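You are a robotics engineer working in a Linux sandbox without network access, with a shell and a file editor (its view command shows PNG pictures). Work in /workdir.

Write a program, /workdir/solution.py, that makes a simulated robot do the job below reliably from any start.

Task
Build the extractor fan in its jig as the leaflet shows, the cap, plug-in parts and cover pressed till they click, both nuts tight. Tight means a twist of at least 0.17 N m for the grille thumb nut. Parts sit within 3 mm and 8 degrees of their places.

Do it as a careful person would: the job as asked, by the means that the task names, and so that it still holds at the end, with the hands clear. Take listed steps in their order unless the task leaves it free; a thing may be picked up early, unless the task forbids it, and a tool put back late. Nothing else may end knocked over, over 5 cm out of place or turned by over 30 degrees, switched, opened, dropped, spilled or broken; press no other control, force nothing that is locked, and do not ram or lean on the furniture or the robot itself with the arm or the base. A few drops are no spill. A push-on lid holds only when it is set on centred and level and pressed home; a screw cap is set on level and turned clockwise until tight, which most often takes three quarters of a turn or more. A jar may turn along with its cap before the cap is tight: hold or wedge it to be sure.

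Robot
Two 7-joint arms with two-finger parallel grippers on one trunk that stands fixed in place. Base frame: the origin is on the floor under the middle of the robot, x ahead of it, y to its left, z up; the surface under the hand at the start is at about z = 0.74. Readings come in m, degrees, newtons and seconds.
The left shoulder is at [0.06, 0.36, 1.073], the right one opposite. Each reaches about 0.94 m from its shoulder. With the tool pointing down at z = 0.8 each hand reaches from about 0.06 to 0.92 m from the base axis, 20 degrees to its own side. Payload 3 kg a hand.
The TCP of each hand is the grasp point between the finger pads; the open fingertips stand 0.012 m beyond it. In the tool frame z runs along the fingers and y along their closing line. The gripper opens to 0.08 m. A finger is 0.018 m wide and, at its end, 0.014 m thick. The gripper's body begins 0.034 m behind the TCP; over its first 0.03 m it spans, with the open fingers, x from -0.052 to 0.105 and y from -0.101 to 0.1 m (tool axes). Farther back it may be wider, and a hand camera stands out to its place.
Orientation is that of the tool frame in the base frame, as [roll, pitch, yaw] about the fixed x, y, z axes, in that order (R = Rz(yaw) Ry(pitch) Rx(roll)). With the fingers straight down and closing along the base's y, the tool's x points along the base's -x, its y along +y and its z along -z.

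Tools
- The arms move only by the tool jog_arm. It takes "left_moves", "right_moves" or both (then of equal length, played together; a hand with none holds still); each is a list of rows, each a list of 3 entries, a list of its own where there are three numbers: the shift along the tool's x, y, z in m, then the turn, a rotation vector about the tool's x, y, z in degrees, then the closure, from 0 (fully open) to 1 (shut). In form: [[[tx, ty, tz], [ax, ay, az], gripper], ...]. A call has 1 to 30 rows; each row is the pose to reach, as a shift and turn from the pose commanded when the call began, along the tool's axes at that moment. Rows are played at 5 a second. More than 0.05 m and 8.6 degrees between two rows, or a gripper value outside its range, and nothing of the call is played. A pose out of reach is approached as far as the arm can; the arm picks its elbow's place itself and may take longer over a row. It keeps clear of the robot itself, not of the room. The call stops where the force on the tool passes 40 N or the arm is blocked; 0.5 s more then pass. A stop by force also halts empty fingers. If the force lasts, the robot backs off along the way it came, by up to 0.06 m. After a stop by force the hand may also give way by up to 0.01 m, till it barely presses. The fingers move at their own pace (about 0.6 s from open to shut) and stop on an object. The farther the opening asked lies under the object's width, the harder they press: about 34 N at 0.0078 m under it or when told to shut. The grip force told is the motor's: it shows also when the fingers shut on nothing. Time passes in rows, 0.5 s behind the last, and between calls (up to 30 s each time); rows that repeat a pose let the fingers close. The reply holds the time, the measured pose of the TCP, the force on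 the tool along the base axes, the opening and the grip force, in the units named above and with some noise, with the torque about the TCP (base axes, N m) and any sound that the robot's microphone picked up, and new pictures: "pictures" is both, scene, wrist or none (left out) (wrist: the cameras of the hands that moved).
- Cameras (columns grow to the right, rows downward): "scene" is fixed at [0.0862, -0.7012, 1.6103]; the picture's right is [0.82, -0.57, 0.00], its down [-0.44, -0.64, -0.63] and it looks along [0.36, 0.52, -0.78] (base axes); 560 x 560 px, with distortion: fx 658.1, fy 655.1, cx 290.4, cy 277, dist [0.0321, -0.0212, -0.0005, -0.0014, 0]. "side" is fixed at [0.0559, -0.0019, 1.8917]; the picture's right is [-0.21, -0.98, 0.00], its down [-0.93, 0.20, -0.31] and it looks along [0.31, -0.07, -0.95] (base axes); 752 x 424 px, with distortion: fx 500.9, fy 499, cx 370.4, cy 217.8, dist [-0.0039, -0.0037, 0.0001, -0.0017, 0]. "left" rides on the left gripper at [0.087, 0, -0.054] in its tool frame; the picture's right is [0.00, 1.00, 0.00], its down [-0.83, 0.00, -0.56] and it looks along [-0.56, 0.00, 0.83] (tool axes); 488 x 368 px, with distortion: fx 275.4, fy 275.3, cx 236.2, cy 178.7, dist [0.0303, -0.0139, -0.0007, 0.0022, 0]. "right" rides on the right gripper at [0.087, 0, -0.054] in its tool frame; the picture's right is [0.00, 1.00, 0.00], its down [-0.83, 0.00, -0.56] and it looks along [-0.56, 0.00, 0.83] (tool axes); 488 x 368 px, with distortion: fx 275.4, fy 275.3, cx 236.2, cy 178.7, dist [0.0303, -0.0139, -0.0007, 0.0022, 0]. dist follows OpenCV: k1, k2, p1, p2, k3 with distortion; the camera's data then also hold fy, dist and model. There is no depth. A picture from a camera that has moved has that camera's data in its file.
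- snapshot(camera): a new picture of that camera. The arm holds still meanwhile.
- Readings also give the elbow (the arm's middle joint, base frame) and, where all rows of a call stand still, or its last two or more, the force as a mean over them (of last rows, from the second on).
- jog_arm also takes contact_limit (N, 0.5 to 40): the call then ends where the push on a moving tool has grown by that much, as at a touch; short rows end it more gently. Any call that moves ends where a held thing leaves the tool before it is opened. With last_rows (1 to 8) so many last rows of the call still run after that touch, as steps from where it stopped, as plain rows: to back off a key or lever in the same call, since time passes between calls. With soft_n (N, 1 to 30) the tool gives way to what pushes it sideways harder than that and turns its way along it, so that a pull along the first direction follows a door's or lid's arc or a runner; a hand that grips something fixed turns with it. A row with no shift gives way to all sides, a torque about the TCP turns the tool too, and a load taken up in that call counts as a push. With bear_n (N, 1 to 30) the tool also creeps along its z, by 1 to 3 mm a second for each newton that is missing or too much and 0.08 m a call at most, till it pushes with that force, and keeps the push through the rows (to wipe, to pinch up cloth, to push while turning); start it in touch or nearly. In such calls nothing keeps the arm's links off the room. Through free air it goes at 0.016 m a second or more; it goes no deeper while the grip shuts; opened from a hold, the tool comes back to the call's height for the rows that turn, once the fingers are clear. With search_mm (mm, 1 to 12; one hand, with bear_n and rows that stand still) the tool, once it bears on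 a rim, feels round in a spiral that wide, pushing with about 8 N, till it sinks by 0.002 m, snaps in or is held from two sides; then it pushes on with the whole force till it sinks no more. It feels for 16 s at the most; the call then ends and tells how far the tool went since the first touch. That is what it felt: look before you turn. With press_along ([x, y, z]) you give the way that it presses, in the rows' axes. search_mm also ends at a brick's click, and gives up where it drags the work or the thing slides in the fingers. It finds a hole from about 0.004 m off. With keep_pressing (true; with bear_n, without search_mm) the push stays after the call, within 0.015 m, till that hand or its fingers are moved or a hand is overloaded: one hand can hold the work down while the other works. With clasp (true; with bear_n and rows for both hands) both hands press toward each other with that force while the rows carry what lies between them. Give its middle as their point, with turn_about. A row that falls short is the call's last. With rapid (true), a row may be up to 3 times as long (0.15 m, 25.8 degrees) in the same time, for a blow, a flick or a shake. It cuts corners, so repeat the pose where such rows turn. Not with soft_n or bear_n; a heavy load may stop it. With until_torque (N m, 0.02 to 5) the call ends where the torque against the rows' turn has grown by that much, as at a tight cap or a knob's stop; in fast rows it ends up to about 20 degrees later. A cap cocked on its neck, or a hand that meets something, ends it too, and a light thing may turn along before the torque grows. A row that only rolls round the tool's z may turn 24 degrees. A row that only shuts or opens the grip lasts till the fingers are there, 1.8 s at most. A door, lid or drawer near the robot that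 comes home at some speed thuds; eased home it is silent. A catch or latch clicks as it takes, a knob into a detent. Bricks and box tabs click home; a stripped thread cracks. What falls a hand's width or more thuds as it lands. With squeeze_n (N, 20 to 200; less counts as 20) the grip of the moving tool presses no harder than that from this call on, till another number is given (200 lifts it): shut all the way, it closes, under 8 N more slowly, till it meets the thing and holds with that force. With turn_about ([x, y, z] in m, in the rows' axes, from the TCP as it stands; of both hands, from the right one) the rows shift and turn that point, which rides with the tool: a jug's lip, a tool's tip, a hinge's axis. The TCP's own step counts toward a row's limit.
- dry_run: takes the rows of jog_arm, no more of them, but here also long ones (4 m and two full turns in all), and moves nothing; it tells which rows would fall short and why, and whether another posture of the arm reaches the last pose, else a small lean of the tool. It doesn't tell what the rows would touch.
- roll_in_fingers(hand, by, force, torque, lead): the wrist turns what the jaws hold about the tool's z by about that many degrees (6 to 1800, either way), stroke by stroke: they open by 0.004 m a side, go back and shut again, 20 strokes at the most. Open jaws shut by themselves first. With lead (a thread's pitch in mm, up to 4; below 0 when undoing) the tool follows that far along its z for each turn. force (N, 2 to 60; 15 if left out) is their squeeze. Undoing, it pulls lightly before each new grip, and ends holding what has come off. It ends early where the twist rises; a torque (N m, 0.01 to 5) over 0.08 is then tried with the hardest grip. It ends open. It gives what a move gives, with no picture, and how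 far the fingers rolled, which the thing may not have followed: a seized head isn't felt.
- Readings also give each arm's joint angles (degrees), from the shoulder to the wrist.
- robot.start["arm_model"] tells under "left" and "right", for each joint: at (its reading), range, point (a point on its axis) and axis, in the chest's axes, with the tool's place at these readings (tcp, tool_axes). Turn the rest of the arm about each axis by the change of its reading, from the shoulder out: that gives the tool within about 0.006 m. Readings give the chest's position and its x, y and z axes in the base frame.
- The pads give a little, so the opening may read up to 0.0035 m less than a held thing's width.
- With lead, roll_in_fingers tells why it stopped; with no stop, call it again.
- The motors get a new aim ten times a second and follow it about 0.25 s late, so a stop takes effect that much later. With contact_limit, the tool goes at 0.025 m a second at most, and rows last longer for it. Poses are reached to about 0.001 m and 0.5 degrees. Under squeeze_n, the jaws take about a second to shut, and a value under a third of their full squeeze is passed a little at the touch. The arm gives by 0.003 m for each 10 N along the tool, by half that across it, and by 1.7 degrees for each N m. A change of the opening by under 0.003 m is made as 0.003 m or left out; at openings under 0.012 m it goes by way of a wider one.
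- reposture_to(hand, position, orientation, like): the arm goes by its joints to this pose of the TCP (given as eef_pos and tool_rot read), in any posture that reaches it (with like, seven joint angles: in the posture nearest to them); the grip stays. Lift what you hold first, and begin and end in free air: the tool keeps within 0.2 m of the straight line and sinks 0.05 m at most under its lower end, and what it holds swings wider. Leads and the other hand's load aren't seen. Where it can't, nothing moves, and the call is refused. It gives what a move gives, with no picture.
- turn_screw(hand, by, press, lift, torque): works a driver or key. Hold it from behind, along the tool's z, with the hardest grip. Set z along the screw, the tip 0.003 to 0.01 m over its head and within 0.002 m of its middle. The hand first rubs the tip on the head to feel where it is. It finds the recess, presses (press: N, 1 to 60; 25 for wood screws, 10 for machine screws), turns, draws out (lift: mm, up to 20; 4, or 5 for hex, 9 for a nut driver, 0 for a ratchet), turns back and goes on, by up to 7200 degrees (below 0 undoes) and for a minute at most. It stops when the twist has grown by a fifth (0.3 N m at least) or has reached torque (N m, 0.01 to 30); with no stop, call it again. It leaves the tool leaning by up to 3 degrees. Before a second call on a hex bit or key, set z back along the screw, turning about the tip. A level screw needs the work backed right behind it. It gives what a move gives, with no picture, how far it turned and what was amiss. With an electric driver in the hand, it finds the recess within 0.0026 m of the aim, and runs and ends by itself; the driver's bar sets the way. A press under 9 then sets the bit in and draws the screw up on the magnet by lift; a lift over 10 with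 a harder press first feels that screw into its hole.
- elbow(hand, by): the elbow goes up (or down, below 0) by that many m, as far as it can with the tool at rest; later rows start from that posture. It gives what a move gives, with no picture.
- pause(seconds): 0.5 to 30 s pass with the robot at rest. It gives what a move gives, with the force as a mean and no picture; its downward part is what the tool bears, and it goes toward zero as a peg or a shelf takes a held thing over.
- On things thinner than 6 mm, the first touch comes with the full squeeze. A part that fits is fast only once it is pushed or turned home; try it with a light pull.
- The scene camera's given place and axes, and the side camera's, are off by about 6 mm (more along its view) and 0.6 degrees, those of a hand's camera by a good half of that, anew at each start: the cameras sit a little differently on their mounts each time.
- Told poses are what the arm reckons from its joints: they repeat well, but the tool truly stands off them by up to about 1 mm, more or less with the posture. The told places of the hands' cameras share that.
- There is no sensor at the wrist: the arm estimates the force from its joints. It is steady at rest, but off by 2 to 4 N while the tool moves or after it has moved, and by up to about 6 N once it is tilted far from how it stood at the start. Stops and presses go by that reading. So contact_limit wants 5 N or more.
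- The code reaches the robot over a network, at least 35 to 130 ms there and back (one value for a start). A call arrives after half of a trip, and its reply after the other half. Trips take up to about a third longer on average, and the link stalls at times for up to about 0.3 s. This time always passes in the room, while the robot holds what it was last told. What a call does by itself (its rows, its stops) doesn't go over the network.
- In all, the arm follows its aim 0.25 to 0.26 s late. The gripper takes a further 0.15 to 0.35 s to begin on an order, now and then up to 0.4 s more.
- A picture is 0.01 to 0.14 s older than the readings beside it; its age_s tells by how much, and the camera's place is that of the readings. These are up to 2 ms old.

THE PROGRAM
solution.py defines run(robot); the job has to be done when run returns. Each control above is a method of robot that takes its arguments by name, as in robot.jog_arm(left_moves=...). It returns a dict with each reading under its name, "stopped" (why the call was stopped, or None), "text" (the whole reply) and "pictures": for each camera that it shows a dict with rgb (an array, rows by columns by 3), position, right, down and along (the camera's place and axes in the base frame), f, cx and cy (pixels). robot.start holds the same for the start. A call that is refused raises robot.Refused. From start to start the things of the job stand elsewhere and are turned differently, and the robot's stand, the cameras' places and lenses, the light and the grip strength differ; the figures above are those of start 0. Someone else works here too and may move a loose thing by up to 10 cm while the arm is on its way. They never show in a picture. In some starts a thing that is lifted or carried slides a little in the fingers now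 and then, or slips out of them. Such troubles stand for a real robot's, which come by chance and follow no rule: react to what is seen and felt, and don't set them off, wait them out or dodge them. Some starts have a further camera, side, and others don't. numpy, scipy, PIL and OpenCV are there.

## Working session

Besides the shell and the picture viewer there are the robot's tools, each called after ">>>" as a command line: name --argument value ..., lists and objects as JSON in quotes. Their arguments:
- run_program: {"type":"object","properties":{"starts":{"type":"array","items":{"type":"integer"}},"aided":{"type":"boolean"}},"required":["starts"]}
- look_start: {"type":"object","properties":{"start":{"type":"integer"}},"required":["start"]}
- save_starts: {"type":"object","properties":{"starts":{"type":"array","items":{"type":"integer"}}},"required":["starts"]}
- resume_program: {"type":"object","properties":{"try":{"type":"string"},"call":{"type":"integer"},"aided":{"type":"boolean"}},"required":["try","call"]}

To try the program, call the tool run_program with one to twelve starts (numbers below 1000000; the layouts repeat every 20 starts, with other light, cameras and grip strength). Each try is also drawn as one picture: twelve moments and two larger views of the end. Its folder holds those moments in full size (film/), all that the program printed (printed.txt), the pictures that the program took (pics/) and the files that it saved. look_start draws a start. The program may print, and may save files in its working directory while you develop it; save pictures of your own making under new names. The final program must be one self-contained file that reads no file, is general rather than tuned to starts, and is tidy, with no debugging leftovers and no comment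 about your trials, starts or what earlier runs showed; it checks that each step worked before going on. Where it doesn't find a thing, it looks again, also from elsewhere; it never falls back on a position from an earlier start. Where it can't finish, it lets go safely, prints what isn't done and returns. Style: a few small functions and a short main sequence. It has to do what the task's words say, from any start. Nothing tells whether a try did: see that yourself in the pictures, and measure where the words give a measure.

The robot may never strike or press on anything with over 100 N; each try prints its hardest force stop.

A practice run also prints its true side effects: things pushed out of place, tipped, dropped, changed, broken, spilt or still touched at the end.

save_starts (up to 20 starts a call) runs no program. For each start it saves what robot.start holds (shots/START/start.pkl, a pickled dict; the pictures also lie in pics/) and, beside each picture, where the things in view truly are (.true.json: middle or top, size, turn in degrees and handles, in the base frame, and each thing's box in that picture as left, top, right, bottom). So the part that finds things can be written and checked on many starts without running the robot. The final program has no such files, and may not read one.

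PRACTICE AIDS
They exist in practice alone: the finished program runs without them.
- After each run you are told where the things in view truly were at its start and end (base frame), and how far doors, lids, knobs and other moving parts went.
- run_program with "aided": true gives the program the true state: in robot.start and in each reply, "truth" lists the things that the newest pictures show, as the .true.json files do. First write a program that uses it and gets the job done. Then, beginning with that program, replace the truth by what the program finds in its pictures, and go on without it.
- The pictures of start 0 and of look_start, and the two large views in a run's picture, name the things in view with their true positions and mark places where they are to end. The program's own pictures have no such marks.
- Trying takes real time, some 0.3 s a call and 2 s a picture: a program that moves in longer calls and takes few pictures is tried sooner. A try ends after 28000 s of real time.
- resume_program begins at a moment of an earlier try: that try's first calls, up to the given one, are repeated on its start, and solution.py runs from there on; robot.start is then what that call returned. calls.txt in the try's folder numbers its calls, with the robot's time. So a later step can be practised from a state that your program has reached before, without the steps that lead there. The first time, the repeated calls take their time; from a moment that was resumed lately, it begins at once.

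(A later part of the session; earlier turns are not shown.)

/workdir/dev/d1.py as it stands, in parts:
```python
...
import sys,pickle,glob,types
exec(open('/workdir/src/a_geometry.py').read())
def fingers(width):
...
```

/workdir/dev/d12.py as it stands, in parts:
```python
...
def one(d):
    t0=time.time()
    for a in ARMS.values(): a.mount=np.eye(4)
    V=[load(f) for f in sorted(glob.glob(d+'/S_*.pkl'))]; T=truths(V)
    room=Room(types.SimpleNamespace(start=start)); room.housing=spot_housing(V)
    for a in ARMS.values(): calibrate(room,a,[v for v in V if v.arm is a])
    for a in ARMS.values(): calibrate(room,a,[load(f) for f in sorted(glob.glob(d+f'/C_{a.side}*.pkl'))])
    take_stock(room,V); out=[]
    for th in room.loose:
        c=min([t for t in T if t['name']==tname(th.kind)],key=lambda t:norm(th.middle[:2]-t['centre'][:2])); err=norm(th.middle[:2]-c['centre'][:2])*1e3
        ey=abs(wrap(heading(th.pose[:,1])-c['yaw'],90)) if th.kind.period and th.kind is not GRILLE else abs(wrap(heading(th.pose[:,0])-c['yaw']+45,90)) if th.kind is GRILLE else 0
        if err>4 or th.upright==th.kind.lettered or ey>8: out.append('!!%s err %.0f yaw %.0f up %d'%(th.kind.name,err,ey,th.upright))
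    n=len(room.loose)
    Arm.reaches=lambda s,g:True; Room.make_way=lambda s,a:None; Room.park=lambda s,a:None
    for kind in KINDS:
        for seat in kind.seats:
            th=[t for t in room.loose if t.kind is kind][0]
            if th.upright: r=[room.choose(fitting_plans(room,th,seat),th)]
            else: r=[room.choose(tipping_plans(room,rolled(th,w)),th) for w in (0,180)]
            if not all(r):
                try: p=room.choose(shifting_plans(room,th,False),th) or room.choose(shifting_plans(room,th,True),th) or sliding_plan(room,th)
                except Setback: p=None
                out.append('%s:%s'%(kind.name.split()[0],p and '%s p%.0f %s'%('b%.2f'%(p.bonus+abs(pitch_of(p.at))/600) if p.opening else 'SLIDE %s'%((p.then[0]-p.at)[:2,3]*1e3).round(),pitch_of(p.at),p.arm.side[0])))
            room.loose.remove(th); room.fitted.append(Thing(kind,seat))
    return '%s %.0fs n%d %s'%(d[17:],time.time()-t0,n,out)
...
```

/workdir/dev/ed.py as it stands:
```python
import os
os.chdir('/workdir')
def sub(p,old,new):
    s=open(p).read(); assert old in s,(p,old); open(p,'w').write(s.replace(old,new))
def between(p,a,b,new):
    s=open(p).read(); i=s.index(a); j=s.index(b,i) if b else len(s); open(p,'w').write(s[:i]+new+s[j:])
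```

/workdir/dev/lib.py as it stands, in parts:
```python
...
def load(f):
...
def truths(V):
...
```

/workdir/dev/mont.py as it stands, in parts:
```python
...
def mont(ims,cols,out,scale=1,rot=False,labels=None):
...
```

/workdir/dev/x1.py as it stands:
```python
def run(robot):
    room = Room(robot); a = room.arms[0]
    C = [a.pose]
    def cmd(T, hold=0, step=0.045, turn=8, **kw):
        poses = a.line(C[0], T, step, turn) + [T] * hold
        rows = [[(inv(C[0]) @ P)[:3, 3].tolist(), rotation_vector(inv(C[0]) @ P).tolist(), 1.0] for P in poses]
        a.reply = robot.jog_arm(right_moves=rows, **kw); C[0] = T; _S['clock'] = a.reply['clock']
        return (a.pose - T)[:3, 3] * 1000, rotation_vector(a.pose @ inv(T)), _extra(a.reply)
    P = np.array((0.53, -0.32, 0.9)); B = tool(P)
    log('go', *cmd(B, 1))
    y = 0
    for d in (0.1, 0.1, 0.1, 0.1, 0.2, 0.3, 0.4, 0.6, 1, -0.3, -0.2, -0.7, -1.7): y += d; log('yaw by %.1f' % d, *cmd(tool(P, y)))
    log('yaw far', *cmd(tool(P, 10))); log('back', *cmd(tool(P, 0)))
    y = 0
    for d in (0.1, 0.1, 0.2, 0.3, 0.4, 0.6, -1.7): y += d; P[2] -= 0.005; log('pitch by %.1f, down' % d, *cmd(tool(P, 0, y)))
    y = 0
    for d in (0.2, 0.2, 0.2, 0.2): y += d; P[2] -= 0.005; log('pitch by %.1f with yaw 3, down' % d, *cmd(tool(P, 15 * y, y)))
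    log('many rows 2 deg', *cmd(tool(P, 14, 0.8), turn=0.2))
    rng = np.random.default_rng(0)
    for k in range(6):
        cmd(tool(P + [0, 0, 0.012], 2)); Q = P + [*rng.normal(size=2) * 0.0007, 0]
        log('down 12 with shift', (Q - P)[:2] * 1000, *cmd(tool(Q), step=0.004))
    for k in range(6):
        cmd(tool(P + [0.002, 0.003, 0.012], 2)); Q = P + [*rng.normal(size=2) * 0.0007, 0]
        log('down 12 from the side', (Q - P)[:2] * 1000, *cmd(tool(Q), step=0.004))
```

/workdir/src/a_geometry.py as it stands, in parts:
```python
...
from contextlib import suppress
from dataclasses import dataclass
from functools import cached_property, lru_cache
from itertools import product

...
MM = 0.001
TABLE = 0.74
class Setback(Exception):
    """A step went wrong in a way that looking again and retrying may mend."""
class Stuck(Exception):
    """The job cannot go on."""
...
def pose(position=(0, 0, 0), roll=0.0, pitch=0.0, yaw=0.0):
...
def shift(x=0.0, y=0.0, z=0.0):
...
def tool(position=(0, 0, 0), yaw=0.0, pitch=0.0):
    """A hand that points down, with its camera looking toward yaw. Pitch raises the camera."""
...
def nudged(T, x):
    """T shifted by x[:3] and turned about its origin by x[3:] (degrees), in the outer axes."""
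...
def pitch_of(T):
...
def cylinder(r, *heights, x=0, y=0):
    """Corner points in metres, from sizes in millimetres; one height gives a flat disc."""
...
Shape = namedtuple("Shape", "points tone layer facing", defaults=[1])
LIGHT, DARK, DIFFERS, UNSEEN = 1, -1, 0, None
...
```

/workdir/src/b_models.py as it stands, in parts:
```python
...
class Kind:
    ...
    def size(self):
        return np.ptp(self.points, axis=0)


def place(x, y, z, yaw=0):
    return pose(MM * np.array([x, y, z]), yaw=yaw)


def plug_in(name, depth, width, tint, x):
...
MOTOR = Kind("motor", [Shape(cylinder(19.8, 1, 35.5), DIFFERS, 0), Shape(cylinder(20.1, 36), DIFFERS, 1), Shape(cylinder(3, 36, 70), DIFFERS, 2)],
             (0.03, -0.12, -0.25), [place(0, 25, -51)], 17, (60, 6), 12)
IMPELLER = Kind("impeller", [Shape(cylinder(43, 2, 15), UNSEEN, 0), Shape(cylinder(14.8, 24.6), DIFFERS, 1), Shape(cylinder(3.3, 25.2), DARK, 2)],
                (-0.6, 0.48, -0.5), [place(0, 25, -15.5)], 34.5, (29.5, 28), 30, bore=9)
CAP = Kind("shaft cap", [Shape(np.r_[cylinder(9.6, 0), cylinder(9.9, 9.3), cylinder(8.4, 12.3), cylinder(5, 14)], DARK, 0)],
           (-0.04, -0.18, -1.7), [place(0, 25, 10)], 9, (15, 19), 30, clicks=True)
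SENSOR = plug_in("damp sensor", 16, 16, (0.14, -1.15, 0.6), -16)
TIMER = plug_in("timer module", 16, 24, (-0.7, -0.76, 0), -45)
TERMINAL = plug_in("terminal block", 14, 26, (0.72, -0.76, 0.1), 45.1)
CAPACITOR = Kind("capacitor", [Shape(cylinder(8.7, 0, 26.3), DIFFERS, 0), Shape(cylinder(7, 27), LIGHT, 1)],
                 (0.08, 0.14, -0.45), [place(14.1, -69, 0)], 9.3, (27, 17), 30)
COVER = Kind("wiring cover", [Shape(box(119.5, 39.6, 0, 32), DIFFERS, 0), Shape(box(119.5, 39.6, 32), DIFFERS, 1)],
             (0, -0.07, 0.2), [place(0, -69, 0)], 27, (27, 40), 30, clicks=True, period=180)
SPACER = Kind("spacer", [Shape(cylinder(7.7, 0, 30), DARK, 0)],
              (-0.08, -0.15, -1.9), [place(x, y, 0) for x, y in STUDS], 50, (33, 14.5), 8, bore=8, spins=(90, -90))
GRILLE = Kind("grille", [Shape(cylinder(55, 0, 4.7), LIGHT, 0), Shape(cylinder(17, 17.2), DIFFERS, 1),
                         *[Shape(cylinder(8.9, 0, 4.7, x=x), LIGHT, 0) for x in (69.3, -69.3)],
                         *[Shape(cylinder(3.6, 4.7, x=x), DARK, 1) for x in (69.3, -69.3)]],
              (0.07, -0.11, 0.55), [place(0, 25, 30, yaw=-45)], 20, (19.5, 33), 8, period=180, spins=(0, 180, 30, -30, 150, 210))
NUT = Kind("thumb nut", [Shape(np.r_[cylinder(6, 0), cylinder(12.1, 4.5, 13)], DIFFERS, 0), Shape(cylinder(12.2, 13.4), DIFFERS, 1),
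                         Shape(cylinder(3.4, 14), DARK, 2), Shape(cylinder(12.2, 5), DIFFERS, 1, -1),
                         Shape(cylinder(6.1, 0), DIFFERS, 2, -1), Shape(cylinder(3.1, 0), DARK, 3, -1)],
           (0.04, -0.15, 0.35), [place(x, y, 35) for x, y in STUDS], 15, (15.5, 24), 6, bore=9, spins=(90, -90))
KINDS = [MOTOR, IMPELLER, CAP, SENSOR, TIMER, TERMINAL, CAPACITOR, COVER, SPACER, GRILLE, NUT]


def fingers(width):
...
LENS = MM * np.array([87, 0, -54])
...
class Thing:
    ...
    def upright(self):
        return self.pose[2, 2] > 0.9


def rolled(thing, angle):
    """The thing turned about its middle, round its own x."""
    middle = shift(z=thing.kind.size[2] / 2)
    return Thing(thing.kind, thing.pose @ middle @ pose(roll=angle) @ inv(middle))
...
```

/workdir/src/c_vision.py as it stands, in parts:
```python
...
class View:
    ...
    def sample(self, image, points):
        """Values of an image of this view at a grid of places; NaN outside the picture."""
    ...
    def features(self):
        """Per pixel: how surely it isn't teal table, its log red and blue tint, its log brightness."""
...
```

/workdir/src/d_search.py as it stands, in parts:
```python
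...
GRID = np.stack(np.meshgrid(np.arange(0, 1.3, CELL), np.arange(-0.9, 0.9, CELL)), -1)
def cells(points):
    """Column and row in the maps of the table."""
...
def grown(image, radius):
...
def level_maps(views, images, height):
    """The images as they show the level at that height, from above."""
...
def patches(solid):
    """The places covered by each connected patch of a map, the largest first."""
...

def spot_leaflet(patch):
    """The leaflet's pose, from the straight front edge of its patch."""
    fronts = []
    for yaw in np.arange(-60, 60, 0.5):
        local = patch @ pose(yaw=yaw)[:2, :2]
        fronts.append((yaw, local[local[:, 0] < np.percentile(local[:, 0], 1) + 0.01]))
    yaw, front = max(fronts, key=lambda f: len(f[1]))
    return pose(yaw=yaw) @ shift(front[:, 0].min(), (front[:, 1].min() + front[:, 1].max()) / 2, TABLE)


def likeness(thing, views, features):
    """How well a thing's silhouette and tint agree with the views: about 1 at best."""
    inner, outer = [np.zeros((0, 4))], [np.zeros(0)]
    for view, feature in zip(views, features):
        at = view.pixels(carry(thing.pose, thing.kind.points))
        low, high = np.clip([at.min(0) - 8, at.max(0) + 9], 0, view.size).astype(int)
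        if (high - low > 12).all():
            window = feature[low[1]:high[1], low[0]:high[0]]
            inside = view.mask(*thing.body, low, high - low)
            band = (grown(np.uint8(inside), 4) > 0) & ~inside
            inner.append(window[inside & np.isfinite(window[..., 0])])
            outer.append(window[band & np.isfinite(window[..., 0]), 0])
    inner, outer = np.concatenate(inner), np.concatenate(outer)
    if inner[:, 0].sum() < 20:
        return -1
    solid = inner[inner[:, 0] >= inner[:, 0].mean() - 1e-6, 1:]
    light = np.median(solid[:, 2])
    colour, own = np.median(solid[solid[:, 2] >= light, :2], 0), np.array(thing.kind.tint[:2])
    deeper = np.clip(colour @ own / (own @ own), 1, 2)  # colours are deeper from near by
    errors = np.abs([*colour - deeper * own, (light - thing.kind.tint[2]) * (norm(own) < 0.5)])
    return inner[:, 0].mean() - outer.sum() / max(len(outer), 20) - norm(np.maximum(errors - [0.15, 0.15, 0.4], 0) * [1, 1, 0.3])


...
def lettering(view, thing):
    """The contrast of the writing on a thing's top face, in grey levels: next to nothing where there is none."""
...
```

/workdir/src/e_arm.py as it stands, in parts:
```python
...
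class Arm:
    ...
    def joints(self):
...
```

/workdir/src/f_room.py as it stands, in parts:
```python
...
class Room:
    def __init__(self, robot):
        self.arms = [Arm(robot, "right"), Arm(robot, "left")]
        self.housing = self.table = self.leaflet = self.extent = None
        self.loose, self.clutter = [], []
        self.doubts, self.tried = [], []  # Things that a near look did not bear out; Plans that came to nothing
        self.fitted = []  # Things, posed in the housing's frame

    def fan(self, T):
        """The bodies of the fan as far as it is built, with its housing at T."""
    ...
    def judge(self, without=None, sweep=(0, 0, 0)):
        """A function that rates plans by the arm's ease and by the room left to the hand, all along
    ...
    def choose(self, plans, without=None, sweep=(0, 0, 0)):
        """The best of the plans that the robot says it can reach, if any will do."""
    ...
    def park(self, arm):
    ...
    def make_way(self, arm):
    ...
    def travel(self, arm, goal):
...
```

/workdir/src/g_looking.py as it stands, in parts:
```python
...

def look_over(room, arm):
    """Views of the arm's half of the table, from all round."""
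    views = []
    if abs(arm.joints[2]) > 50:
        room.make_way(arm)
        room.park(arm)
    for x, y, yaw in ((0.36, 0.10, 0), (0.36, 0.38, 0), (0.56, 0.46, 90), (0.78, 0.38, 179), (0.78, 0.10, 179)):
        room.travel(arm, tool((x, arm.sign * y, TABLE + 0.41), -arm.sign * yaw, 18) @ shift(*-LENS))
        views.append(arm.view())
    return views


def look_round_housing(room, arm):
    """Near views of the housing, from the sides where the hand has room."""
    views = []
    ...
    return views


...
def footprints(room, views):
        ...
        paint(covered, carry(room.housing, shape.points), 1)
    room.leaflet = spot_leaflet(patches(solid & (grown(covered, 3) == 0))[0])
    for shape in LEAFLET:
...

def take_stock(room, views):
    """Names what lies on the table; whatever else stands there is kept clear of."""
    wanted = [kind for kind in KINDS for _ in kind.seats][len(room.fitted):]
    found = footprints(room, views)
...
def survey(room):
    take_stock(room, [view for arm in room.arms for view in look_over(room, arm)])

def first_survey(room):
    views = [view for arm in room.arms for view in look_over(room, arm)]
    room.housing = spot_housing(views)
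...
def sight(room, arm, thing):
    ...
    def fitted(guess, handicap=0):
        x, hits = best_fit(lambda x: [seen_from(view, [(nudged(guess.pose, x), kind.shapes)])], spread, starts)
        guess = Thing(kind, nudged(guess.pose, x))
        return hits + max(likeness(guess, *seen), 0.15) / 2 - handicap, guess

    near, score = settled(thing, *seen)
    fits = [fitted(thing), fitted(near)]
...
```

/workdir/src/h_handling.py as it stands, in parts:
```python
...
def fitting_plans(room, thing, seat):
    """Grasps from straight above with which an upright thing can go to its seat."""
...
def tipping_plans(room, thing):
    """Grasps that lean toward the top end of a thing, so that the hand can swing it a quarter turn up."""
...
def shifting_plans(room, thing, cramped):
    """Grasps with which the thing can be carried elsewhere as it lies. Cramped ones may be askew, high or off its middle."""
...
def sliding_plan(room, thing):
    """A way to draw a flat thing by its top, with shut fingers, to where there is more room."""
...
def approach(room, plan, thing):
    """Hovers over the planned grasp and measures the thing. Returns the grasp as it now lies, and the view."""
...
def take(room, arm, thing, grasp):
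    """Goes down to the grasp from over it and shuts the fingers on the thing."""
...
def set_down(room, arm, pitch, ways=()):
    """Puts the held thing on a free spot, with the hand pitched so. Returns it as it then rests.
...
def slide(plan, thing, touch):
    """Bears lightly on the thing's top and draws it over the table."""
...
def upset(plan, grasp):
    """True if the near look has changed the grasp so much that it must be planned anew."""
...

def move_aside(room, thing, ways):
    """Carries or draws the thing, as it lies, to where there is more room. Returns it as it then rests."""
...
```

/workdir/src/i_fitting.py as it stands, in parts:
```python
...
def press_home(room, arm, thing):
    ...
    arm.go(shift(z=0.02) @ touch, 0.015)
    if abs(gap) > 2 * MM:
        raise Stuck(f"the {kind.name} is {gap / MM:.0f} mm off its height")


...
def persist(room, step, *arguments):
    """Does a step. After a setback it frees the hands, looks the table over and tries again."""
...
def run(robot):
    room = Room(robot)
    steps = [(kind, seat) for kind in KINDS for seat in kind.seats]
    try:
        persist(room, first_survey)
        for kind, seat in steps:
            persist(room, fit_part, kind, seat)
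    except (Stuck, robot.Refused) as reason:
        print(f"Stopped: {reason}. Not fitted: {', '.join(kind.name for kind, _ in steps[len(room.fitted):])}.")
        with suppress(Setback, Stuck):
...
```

View /workdir/dev/v/a.png

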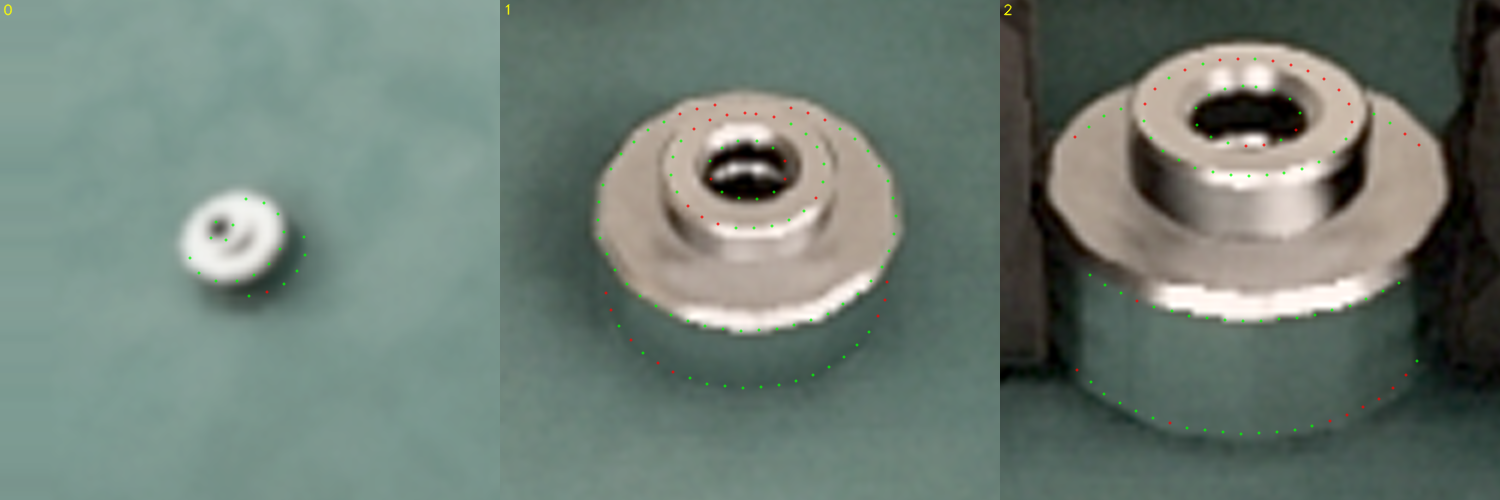

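```bash
cd /workdir/dev; python - <<'EOF'
from ed import *
sub('src/b_models.py','np.r_[cylinder(6, 0), cylinder(12.1, 4.5, 13)]','np.r_[cylinder(6.8, 0), cylinder(12.1, 4.5, 13)]')
sub('src/b_models.py','Shape(cylinder(6.1, 0), DIFFERS, 2, -1), Shape(cylinder(3.1, 0), DARK, 3, -1)','Shape(cylinder(7, 0.5), DIFFERS, 2, -1), Shape(cylinder(3.1, 0.5), DARK, 3, -1)')
EOF
OMP_NUM_THREADS=1 python d18.py | cut -c1-100|grep float;  OMP_NUM_THREADS=1 python d14.py 023 024 >/dev/null; python - <<'EOF'
import pickle, numpy as np
np.set_printoptions(precision=2,suppress=True)
R=pickle.load(open('v/sights.pkl','rb'))
for r in R:
    if r['kind'] in('thumb nut','capacitor','motor'): print(r['f'],r['kind'],'%.1f'%r['err'],r['H'],r['L'],r['tilt'],round(r['up']))
EOF
```

```text
[-0.44 -0.69  0.    0.    0.    0.  ] [np.float64(0.7333333333333333), np.float64(0.0)]
[0.28 0.29 0.   0.   0.   0.  ] [np.float64(0.777006172839506), np.float64(0.0)]
[1.82 0.02 0.   0.   0.   0.  ] [np.float64(0.5963079066527343), np.float64(0.0)]
023_start30/v023_s motor 2.4 [0.76 0.76 0.29 0.29] [0.72 0.72 0.34 0.34] 0 1
023_start31/v023_s motor 0.6 [0.82 0.83 0.83 0.19 0.26 0.25] [0.52 0.52 0.52 0.4  0.21 0.21] 0 1
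024_start31/v023_s motor 0.5 [0.78 0.78 0.78 0.19 0.28 0.27] [0.49 0.49 0.49 0.41 0.22 0.22] 0 1
024_start31/v132_s capacitor 1.3 [0.9  0.92 0.76 0.8 ] [0.84 0.85 0.84 0.84] 0 1
024_start31/v186_s thumb nut 0.7 [0.93 0.86 0.43 0.36] [0.72 0.71 0.49 0.78] 0 1
024_start31/v190_s thumb nut 1.5 [0.94 0.94 0.49 0.4 ] [0.69 0.7  0.49 0.77] 0 1
024_start31/v202_s thumb nut 2.9 [0.82 0.88 0.77 0.76] [0.73 0.73 0.71 0.72] 180 1
024_start32/v023_s motor 0.5 [0.85 0.84 0.84 0.24 0.29 0.27] [0.62 0.62 0.62 0.46 0.13 0.43] 0 1
024_start32/v102_s capacitor 1.9 [0.89 0.89 0.73 0.69] [0.72 0.74 0.73 0.73] 0 1
024_start32/v117_s thumb nut 2.4 [0.85 0.89 0.89 0.42 0.42 0.46] [ 0.1   0.12  0.12  0.46 -0.05  0.44] 0 1
024_start32/v119_s thumb nut 1.1 [0.93 0.9  0.38 0.41] [0.44 0.49 0.24 0.29] 0 1
024_start32/v122_s thumb nut 1.1 [0.98 0.98 0.47 0.51] [0.7  0.72 0.49 0.51] 0 1
024_start33/v023_s motor 1.2 [0.77 0.76 0.3  0.16] [0.61 0.62 0.28 0.48] 0 1
024_start41/v023_s motor 1.0 [0.82 0.82 0.23 0.25] [0.71 0.71 0.31 0.32] 0 1
024_start41/v047_s capacitor 0.9 [0.87 0.89 0.67 0.69] [0.87 0.87 0.87 0.87] 0 1
024_start41/v064_s thumb nut 1.3 [0.83 0.47 0.45 0.4  0.34 0.39] [-0.01  0.25  0.25  0.53 -0.05 -0.15] 0 1
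024_start41/v075_s thumb nut 1.4 [0.79 0.45 0.41 0.34 0.35 0.39] [ 0.11  0.46  0.47  0.59 -0.03  0.04] 0 1
024_start41/v077_s thumb nut 0.6 [0.94 0.95 0.46 0.34] [0.47 0.47 0.24 0.31] 0 1
024_start41/v080_s thumb nut 0.3 [0.98 0.98 0.42 0.38] [0.64 0.66 0.42 0.73] 0 1
```

View /workdir/dev/v/a.png

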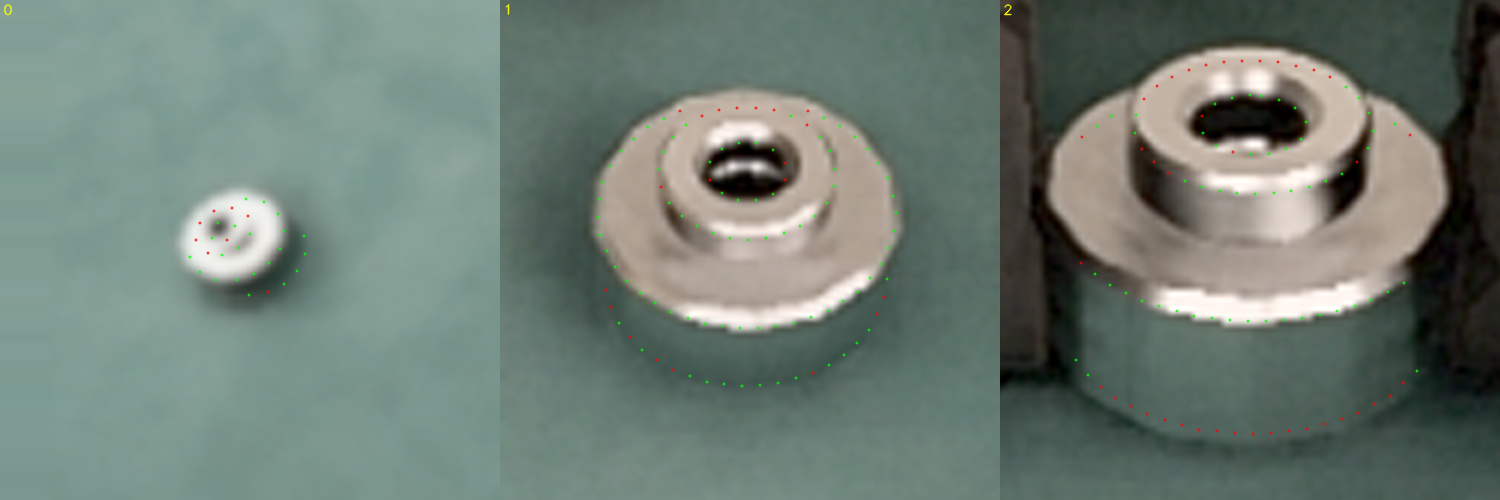

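```bash
cd /workdir/dev; python - <<'EOF'
from ed import *
sub('src/b_models.py','Shape(cylinder(7, 0.5), DIFFERS, 2, -1), Shape(cylinder(3.1, 0.5), DARK, 3, -1)','Shape(cylinder(6.9, 0.2), DIFFERS, 2, -1), Shape(cylinder(3.1, 0.2), DARK, 3, -1)')
sub('src/g_looking.py','''        guess = Thing(kind, nudged(guess.pose, x))
        return hits''','''        guess = Thing(kind, nudged(guess.pose, x))
        if kind is NUT and guess.inverted:
            hits *= 1.4  # the far side of its collar hardly shows
        return hits''')
sub('src/b_models.py','''        return self.pose[2, 2] > 0.9
''','''        return self.pose[2, 2] > 0.9

    @property
    def inverted(self):
        return self.pose[2, 2] < -0.9
''')
sub('src/b_models.py','''KINDS = [MOTOR, IMPELLER, CAP, SENSOR, TIMER, TERMINAL, CAPACITOR, COVER, SPACER, GRILLE, NUT]
''','''KINDS = [MOTOR, IMPELLER, CAP, SENSOR, TIMER, TERMINAL, CAPACITOR, COVER, SPACER, GRILLE, NUT]
STEPS = [(kind, seat) for kind in KINDS for seat in kind.seats]
''')
sub('src/b_models.py','''        return np.ptp(self.points, axis=0)
''','''        return np.ptp(self.points, axis=0)

    @property
    def ways(self):
        """Turns about its x after which it looks the same but for its lettering."""
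        return list(range(0, 360, 90 if self.size[1] > 0.02 else 180)) if self.lettered else [0]
''')
sub('src/g_looking.py','wanted = [kind for kind in KINDS for _ in kind.seats][len(room.fitted):]','wanted = [kind for kind, _ in STEPS[len(room.fitted):]]')
between('src/h_handling.py','def move_aside',None,'''def way_aside(room, thing):
    """A plan by which the thing, as it lies, can be carried or else drawn out of a narrow place."""
    return (room.choose(shifting_plans(room, thing, False), thing) or room.choose(shifting_plans(room, thing, True), thing)
            or sliding_plan(room, thing))


def move_aside(room, plan, thing, ways):
    """Takes the thing to where there is more room. Returns it as it then rests."""
    if not plan:
        room.doubts.append(thing)
        raise Setback(f"no hand gets at the {thing.kind.name}")
    grasp, _ = approach(room, plan, thing)
    if upset(plan, grasp):
        return thing
    if not plan.opening:
        slide(plan, thing, grasp)
        return thing
    take(room, plan.arm, thing, grasp)
    return set_down(room, plan.arm, pitch_of(plan.at), [way for way in ways if not rolled(thing, way).upright])


def clear_round_jig(room):
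    """While the fan is still low, moves aside the parts that it would later shield from the hands."""
    for thing in list(room.loose):
        later = copy(room)
        later.loose, later.fitted = [], [Thing(*step) for step in takewhile(lambda step: step[0] is not thing.kind, STEPS)]
        if not any(map(later.judge(), shifting_plans(room, thing, False))):
            plan = room.choose(shifting_plans(room, thing, False), thing)
            if plan:
                move_aside(room, plan, thing, thing.kind.ways)


def fetch(room, thing, seat):
    """Gets the thing upright into a hand. Returns that arm and the thing's pose once fitted, in the housing's frame."""
    kind = thing.kind
    ways = kind.ways  # those that may still bring its lettered end to its top
    for _ in range(14):
        for way in sorted(ways, key=lambda way: rolled(thing, way).inverted):
            trial = rolled(thing, way)
            plan = room.choose(fitting_plans(room, trial, seat) if trial.upright else tipping_plans(room, trial), thing)
            if plan:
                break
        else:
            thing = move_aside(room, way_aside(room, thing), thing, ways)
            continue
        thing.pose, ways = trial.pose, [(other - way) % 360 for other in ways]
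        grasp, view = approach(room, plan, thing)
        if upset(plan, grasp):
            ways = kind.ways
        elif kind.lettered and not thing.inverted and not lettering(view, thing) > 2:
            ways = [other for other in ways if other] or kind.ways
        else:
            take(room, plan.arm, thing, grasp)
            if thing.upright:
                return plan.arm, inv(room.housing) @ plan.then[0] @ inv(grasp) @ thing.pose
            thing, ways = set_down(room, plan.arm, 52, [0] * thing.inverted), kind.ways
    raise Setback(f"the {kind.name} could not be stood upright")
''')
sub('src/b_models.py','return self.pose[2, 2] < -0.9','return bool(self.pose[2, 2] < -0.9)')
sub('src/a_geometry.py','from dataclasses','from copy import copy\nfrom dataclasses')
sub('src/a_geometry.py','import product','import product, takewhile')
sub('src/i_fitting.py','''    steps = [(kind, seat) for kind in KINDS for seat in kind.seats]
''','')
sub('src/i_fitting.py','''        for kind, seat in steps:''','''        persist(room, clear_round_jig)
        for kind, seat in STEPS:''')
sub('src/i_fitting.py','in steps[len','in STEPS[len')
sub('src/i_fitting.py','''    if abs(gap) > 2 * MM:
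        raise Stuck(f"the {kind.name} is {gap / MM:.0f} mm off its height")
''','''    if gap < -2 * MM:
        raise Setback(f"the {kind.name} is not in its place")
    if gap > 2 * MM:
        raise Stuck(f"the {kind.name} stands {gap / MM:.0f} mm too high")
''')
s=open('dev/d12.py').read()
s=s.replace("    for kind in KINDS:\n","""    G=clear_round_jig.__globals__
    def fake(room,plan,th,ways): out.append('EARLY %s p%.0f'%(th.kind.name,pitch_of(plan.at))); th.pose=shift(0,.0,0)@th.pose
    G['move_aside']=fake; clear_round_jig(room)
    for kind in KINDS:
""")
open('dev/d12.py','w').write(s)
EOF
cd /workdir/dev; OMP_NUM_THREADS=1 python d12.py 2>&1 | cut -c1-260
```

```text
0 13s n13 ['damp:b-0.16 p20 l', 'timer:b0.00 p10 r', 'spacer:b0.00 p-20 r']
21 12s n13 ['!!wiring cover err 7 yaw 9 up 1', 'damp:b0.00 p-0 r', 'terminal:b-0.00 p45 r', 'wiring:SLIDE [26. 97.] p-0 l', 'thumb:b0.00 p-30 r']
22 12s n13 ['damp:b0.00 p10 l', 'timer:b0.00 p-0 l', 'terminal:b0.00 p30 r', 'capacitor:b-0.00 p20 l', 'thumb:b0.00 p-20 r']
23 12s n13 ['impeller:b0.00 p45 l', 'damp:b0.00 p-0 l', 'terminal:b-0.16 p20 l', 'thumb:b-0.00 p20 r']
multiprocessing.pool.RemoteTraceback: 
"""
Traceback (most recent call last):
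  File "/workdir/dev/d12.py", line 24, in one
    th=[t for t in room.loose if t.kind is kind][0]
       ~~~~~~~~~~~~~~~~~~~~~~~~~~~~~~~~~~~~~~~~~^^^
IndexError: list index out of range
"""

The above exception was the direct cause of the following exception:

Traceback (most recent call last):
  File "/workdir/dev/d12.py", line 35, in <module>
    for r in p.imap(one,sorted(glob.glob('../runs/01[67]_start*'))): print(r)
             ~~~~~~^^^^^^^^^^^^^^^^^^^^^^^^^^^^^^^^^^^^^^^^^^^^^^^^
IndexError: list index out of range
```

```bash
cd /workdir/dev; cat > d19.py <<'EOF'
from lib import *
ims=[]
for d in sorted(glob.glob('../runs/01[67]_start*')):
    V=[load(f) for f in sorted(glob.glob(d+'/S_*.pkl'))]; T=truths(V)
    F=[v.features()[...,0] for v in V]
    out=[]
    for t in T:
        c=sum(np.isfinite(v.sample(f,np.r_[t['centre'][:2],.75][None,None])[0,0]) for v,f in zip(V,F))
        if c<4 and 'leaf' not in t['name']: out.append((t['name'],t['centre'][:2],int(c)))
    print(d[17:],len(T),out)
cnt=np.isfinite(level_maps(V,F,.75)).sum(0)
im=cv2.applyColorMap((cnt*30).clip(0,255).astype('u1'),cv2.COLORMAP_JET)[...,::-1].copy()
for d in sorted(glob.glob('../runs/01[67]_start*')):
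    for t in truths([load(f) for f in sorted(glob.glob(d+'/S_*.pkl'))]):
        if 'leaf' not in t['name'] and 'hous' not in t['name']: cv2.circle(im,tuple(cells(t['centre']).astype(int).tolist()),2,(255,255,255),-1)
mont([im],1,'v/a.png',1,True,['count'])
EOF
OMP_NUM_THREADS=1 python d19.py | cut -c1-250
```

```text
0 15 []
21 15 []
22 15 []
23 15 [('fan impeller', [0.294, 0.433], 2), ('grille spacer', [0.274, 0.041], 2)]
24 15 [('fan grille', [0.548, 0.494], 3)]
25 15 []
26 15 []
27 15 [('fan motor', [0.277, -0.027], 2)]
28 15 [('grille thumb nut', [0.299, -0.023], 2)]
29 15 []
10 15 []
11 15 []
12 15 []
13 15 []
14 15 []
15 15 []
16 15 []
17 15 [('damp sensor', [0.402, -0.438], 3)]
18 15 []
19 15 []
```

View /workdir/dev/v/a.png

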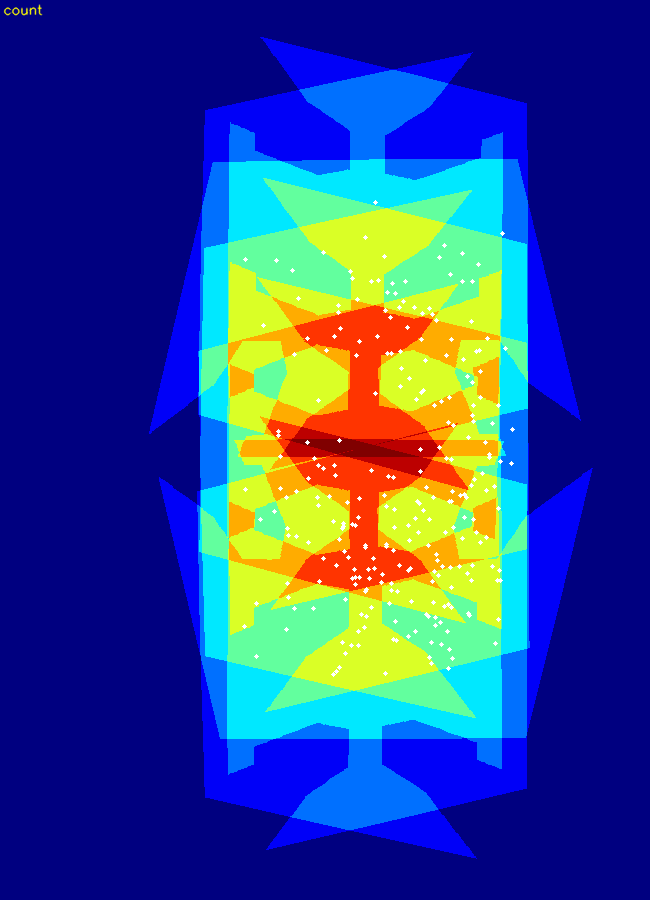

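```bash
cd /workdir/dev; OMP_NUM_THREADS=1 python d15.py 24
```

```text
fan motor [0.48, 0.142, 0.775]
fan impeller [0.472, 0.285, 0.753]
capacitor [0.778, -0.139, 0.753]
grille spacer [0.62, -0.18, 0.755]
grille spacer [0.522, -0.053, 0.755]
fan grille [0.548, 0.494, 0.749]
shaft cap [0.623, 0.289, 0.747]
timer module [0.46, -0.107, 0.748]
damp sensor [0.722, -0.172, 0.748]
terminal block [0.653, -0.218, 0.747]
wiring cover [0.64, -0.094, 0.756]
grille thumb nut [0.739, -0.077, 0.747]
grille thumb nut [0.459, -0.044, 0.747]
fan housing [0.645, 0.1, 0.807]
extractor fan leaflet [0.988, -0.008, 0.873]
wiring cover [ 0.64 -0.09  0.76]
impeller [0.47 0.29 0.75]
motor [0.48 0.14 0.78]
terminal block [ 0.65 -0.22  0.75]
timer module [ 0.46 -0.11  0.75]
damp sensor [ 0.72 -0.17  0.75]
thumb nut [ 0.74 -0.08  0.75]
capacitor [ 0.78 -0.14  0.75]
thumb nut [ 0.46 -0.04  0.75]
spacer [ 0.62 -0.18  0.76]
spacer [ 0.52 -0.05  0.76]
[[ 1.   -0.01  0.    0.65]
 [ 0.01  1.    0.    0.1 ]
 [ 0.    0.    1.    0.81]
 [ 0.    0.    0.    1.  ]] [[ 0.95  0.33  0.    0.5 ]
 [-0.33  0.95  0.    0.53]
 [ 0.    0.    1.    0.74]
 [ 0.    0.    0.    1.  ]]
1160 [ 0.64 -0.09] [0 0 0 0 1 1 0 1 1 1]
811 [0.47 0.28] [1 1 1 1 0 0 0 0 0 1]
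260 [ 0.9  -0.17] [0 0 0 0 1 0 0 1 0 0]
249 [0.49 0.14] [1 1 1 0 1 1 0 0 0 0]
231 [0.9  0.16] [0 0 1 1 0 0 0 0 0 0]
161 [ 0.65 -0.22] [1 0 0 0 1 1 1 1 1 1]
115 [ 0.46 -0.11] [1 0 0 0 0 1 1 1 0 1]
111 [ 0.72 -0.17] [0 0 0 0 1 1 0 1 1 1]
90 [ 0.74 -0.08] [1 0 0 0 1 1 0 1 1 1]
60 [ 0.78 -0.14] [0 0 0 0 1 1 0 0 1 1]
41 [ 0.46 -0.05] [1 0 0 1 1 1 1 1 0 1]
30 [0.9  0.08] [0 0 0 1 1 0 0 0 0 0]
26 [ 0.62 -0.18] [1 0 0 0 1 1 0 1 1 1]
22 [ 0.52 -0.05] [1 0 0 0 1 1 1 1 1 1]
```

View /workdir/dev/v/a.png

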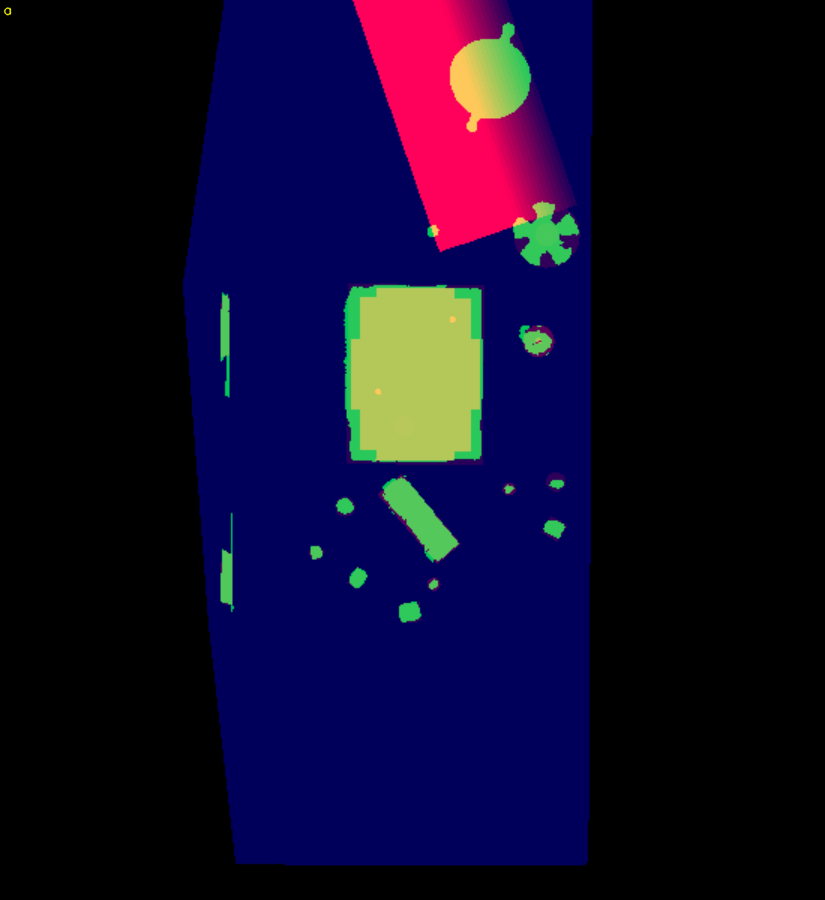

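```bash
cd /workdir/dev; python - <<'EOF'
from ed import *
between('src/d_search.py','def spot_leaflet','def likeness','''def spot_leaflet(edge):
    """The leaflet's pose, from the longest straight line among places at the near edges of things."""
    def densest(values, width):
        low = np.sort(values)
        low = low[np.argmax(np.searchsorted(low, low + width) - np.arange(len(low)))]
        return (values >= low) & (values < low + width)

    fronts = []
    for yaw in np.arange(-60, 60, 0.25):
        local = edge @ pose(yaw=yaw)[:2, :2]
        line = local[densest(local[:, 0], 4 * MM)]
        fronts.append((yaw, line[densest(line[:, 1], 0.43)]))
    yaw, front = max(fronts, key=lambda f: len(f[1]))
    if len(front) < 80:
        raise Setback("the leaflet was not made out")
    return pose(yaw=yaw) @ shift(front[:, 0].min(), (front[:, 1].min() + front[:, 1].max()) / 2, TABLE)


''')
sub('src/g_looking.py','room.leaflet = spot_leaflet(patches(solid & (grown(covered, 3) == 0))[0])','room.leaflet = spot_leaflet(GRID[solid & ~np.roll(solid, 1, 1) & (grown(covered, 3) == 0)])')
between('src/g_looking.py','def look_over','def look_round_housing','''def look_over(room):
    """Views of the table from all round, each time from other places."""
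    views, offset = [], next(room.offsets)
    for arm in room.arms:
        if abs(arm.joints[2]) > 50:
            room.make_way(arm)
            room.park(arm)
        for x, y, yaw in ((0.6, 0.15, 0), (0.36, 0.1, 0), (0.36, 0.38, 0), (0.56, 0.46, 90), (0.78, 0.38, 179), (0.78, 0.1, 179)):
            room.travel(arm, tool((x, arm.sign * (y + offset), TABLE + 0.41), -arm.sign * yaw, 18) @ shift(*-LENS))
            views.append(arm.view())
    return views


''')
sub('src/g_looking.py','take_stock(room, [view for arm in room.arms for view in look_over(room, arm)])','take_stock(room, look_over(room))')
sub('src/g_looking.py','views = [view for arm in room.arms for view in look_over(room, arm)]','views = look_over(room)')
sub('src/f_room.py','''        self.fitted = []  # Things, posed in the housing's frame
''','''        self.fitted = []  # Things, posed in the housing's frame
        self.offsets = cycle((0, 0.04, -0.04, 0.08))  # of the places from which the table is looked over
''')
sub('src/a_geometry.py','import product, takewhile','import cycle, product, takewhile')
open('dev/x2.py','w').write('''

def run(robot):
    room = Room(robot)
    first_survey(room)
    for k in range(int(robot.start["right_eef_pos"][0] * 1e4) % 3): next(room.offsets)
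    survey(room)
''')
EOF
cd /workdir; cat dev/x1.py | head -30; ./build.sh dev dev/x2.py
```

```text
def run(robot):
    room = Room(robot); a = room.arms[0]
    C = [a.pose]
    def cmd(T, hold=0, step=0.045, turn=8, **kw):
        poses = a.line(C[0], T, step, turn) + [T] * hold
        rows = [[(inv(C[0]) @ P)[:3, 3].tolist(), rotation_vector(inv(C[0]) @ P).tolist(), 1.0] for P in poses]
        a.reply = robot.jog_arm(right_moves=rows, **kw); C[0] = T; _S['clock'] = a.reply['clock']
        return (a.pose - T)[:3, 3] * 1000, rotation_vector(a.pose @ inv(T)), _extra(a.reply)
    P = np.array((0.53, -0.32, 0.9)); B = tool(P)
    log('go', *cmd(B, 1))
    y = 0
    for d in (0.1, 0.1, 0.1, 0.1, 0.2, 0.3, 0.4, 0.6, 1, -0.3, -0.2, -0.7, -1.7): y += d; log('yaw by %.1f' % d, *cmd(tool(P, y)))
    log('yaw far', *cmd(tool(P, 10))); log('back', *cmd(tool(P, 0)))
    y = 0
    for d in (0.1, 0.1, 0.2, 0.3, 0.4, 0.6, -1.7): y += d; P[2] -= 0.005; log('pitch by %.1f, down' % d, *cmd(tool(P, 0, y)))
    y = 0
    for d in (0.2, 0.2, 0.2, 0.2): y += d; P[2] -= 0.005; log('pitch by %.1f with yaw 3, down' % d, *cmd(tool(P, 15 * y, y)))
    log('many rows 2 deg', *cmd(tool(P, 14, 0.8), turn=0.2))
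    rng = np.random.default_rng(0)
    for k in range(6):
        cmd(tool(P + [0, 0, 0.012], 2)); Q = P + [*rng.normal(size=2) * 0.0007, 0]
        log('down 12 with shift', (Q - P)[:2] * 1000, *cmd(tool(Q), step=0.004))
    for k in range(6):
        cmd(tool(P + [0.002, 0.003, 0.012], 2)); Q = P + [*rng.normal(size=2) * 0.0007, 0]
        log('down 12 from the side', (Q - P)[:2] * 1000, *cmd(tool(Q), step=0.004))
1404 solution.py
```

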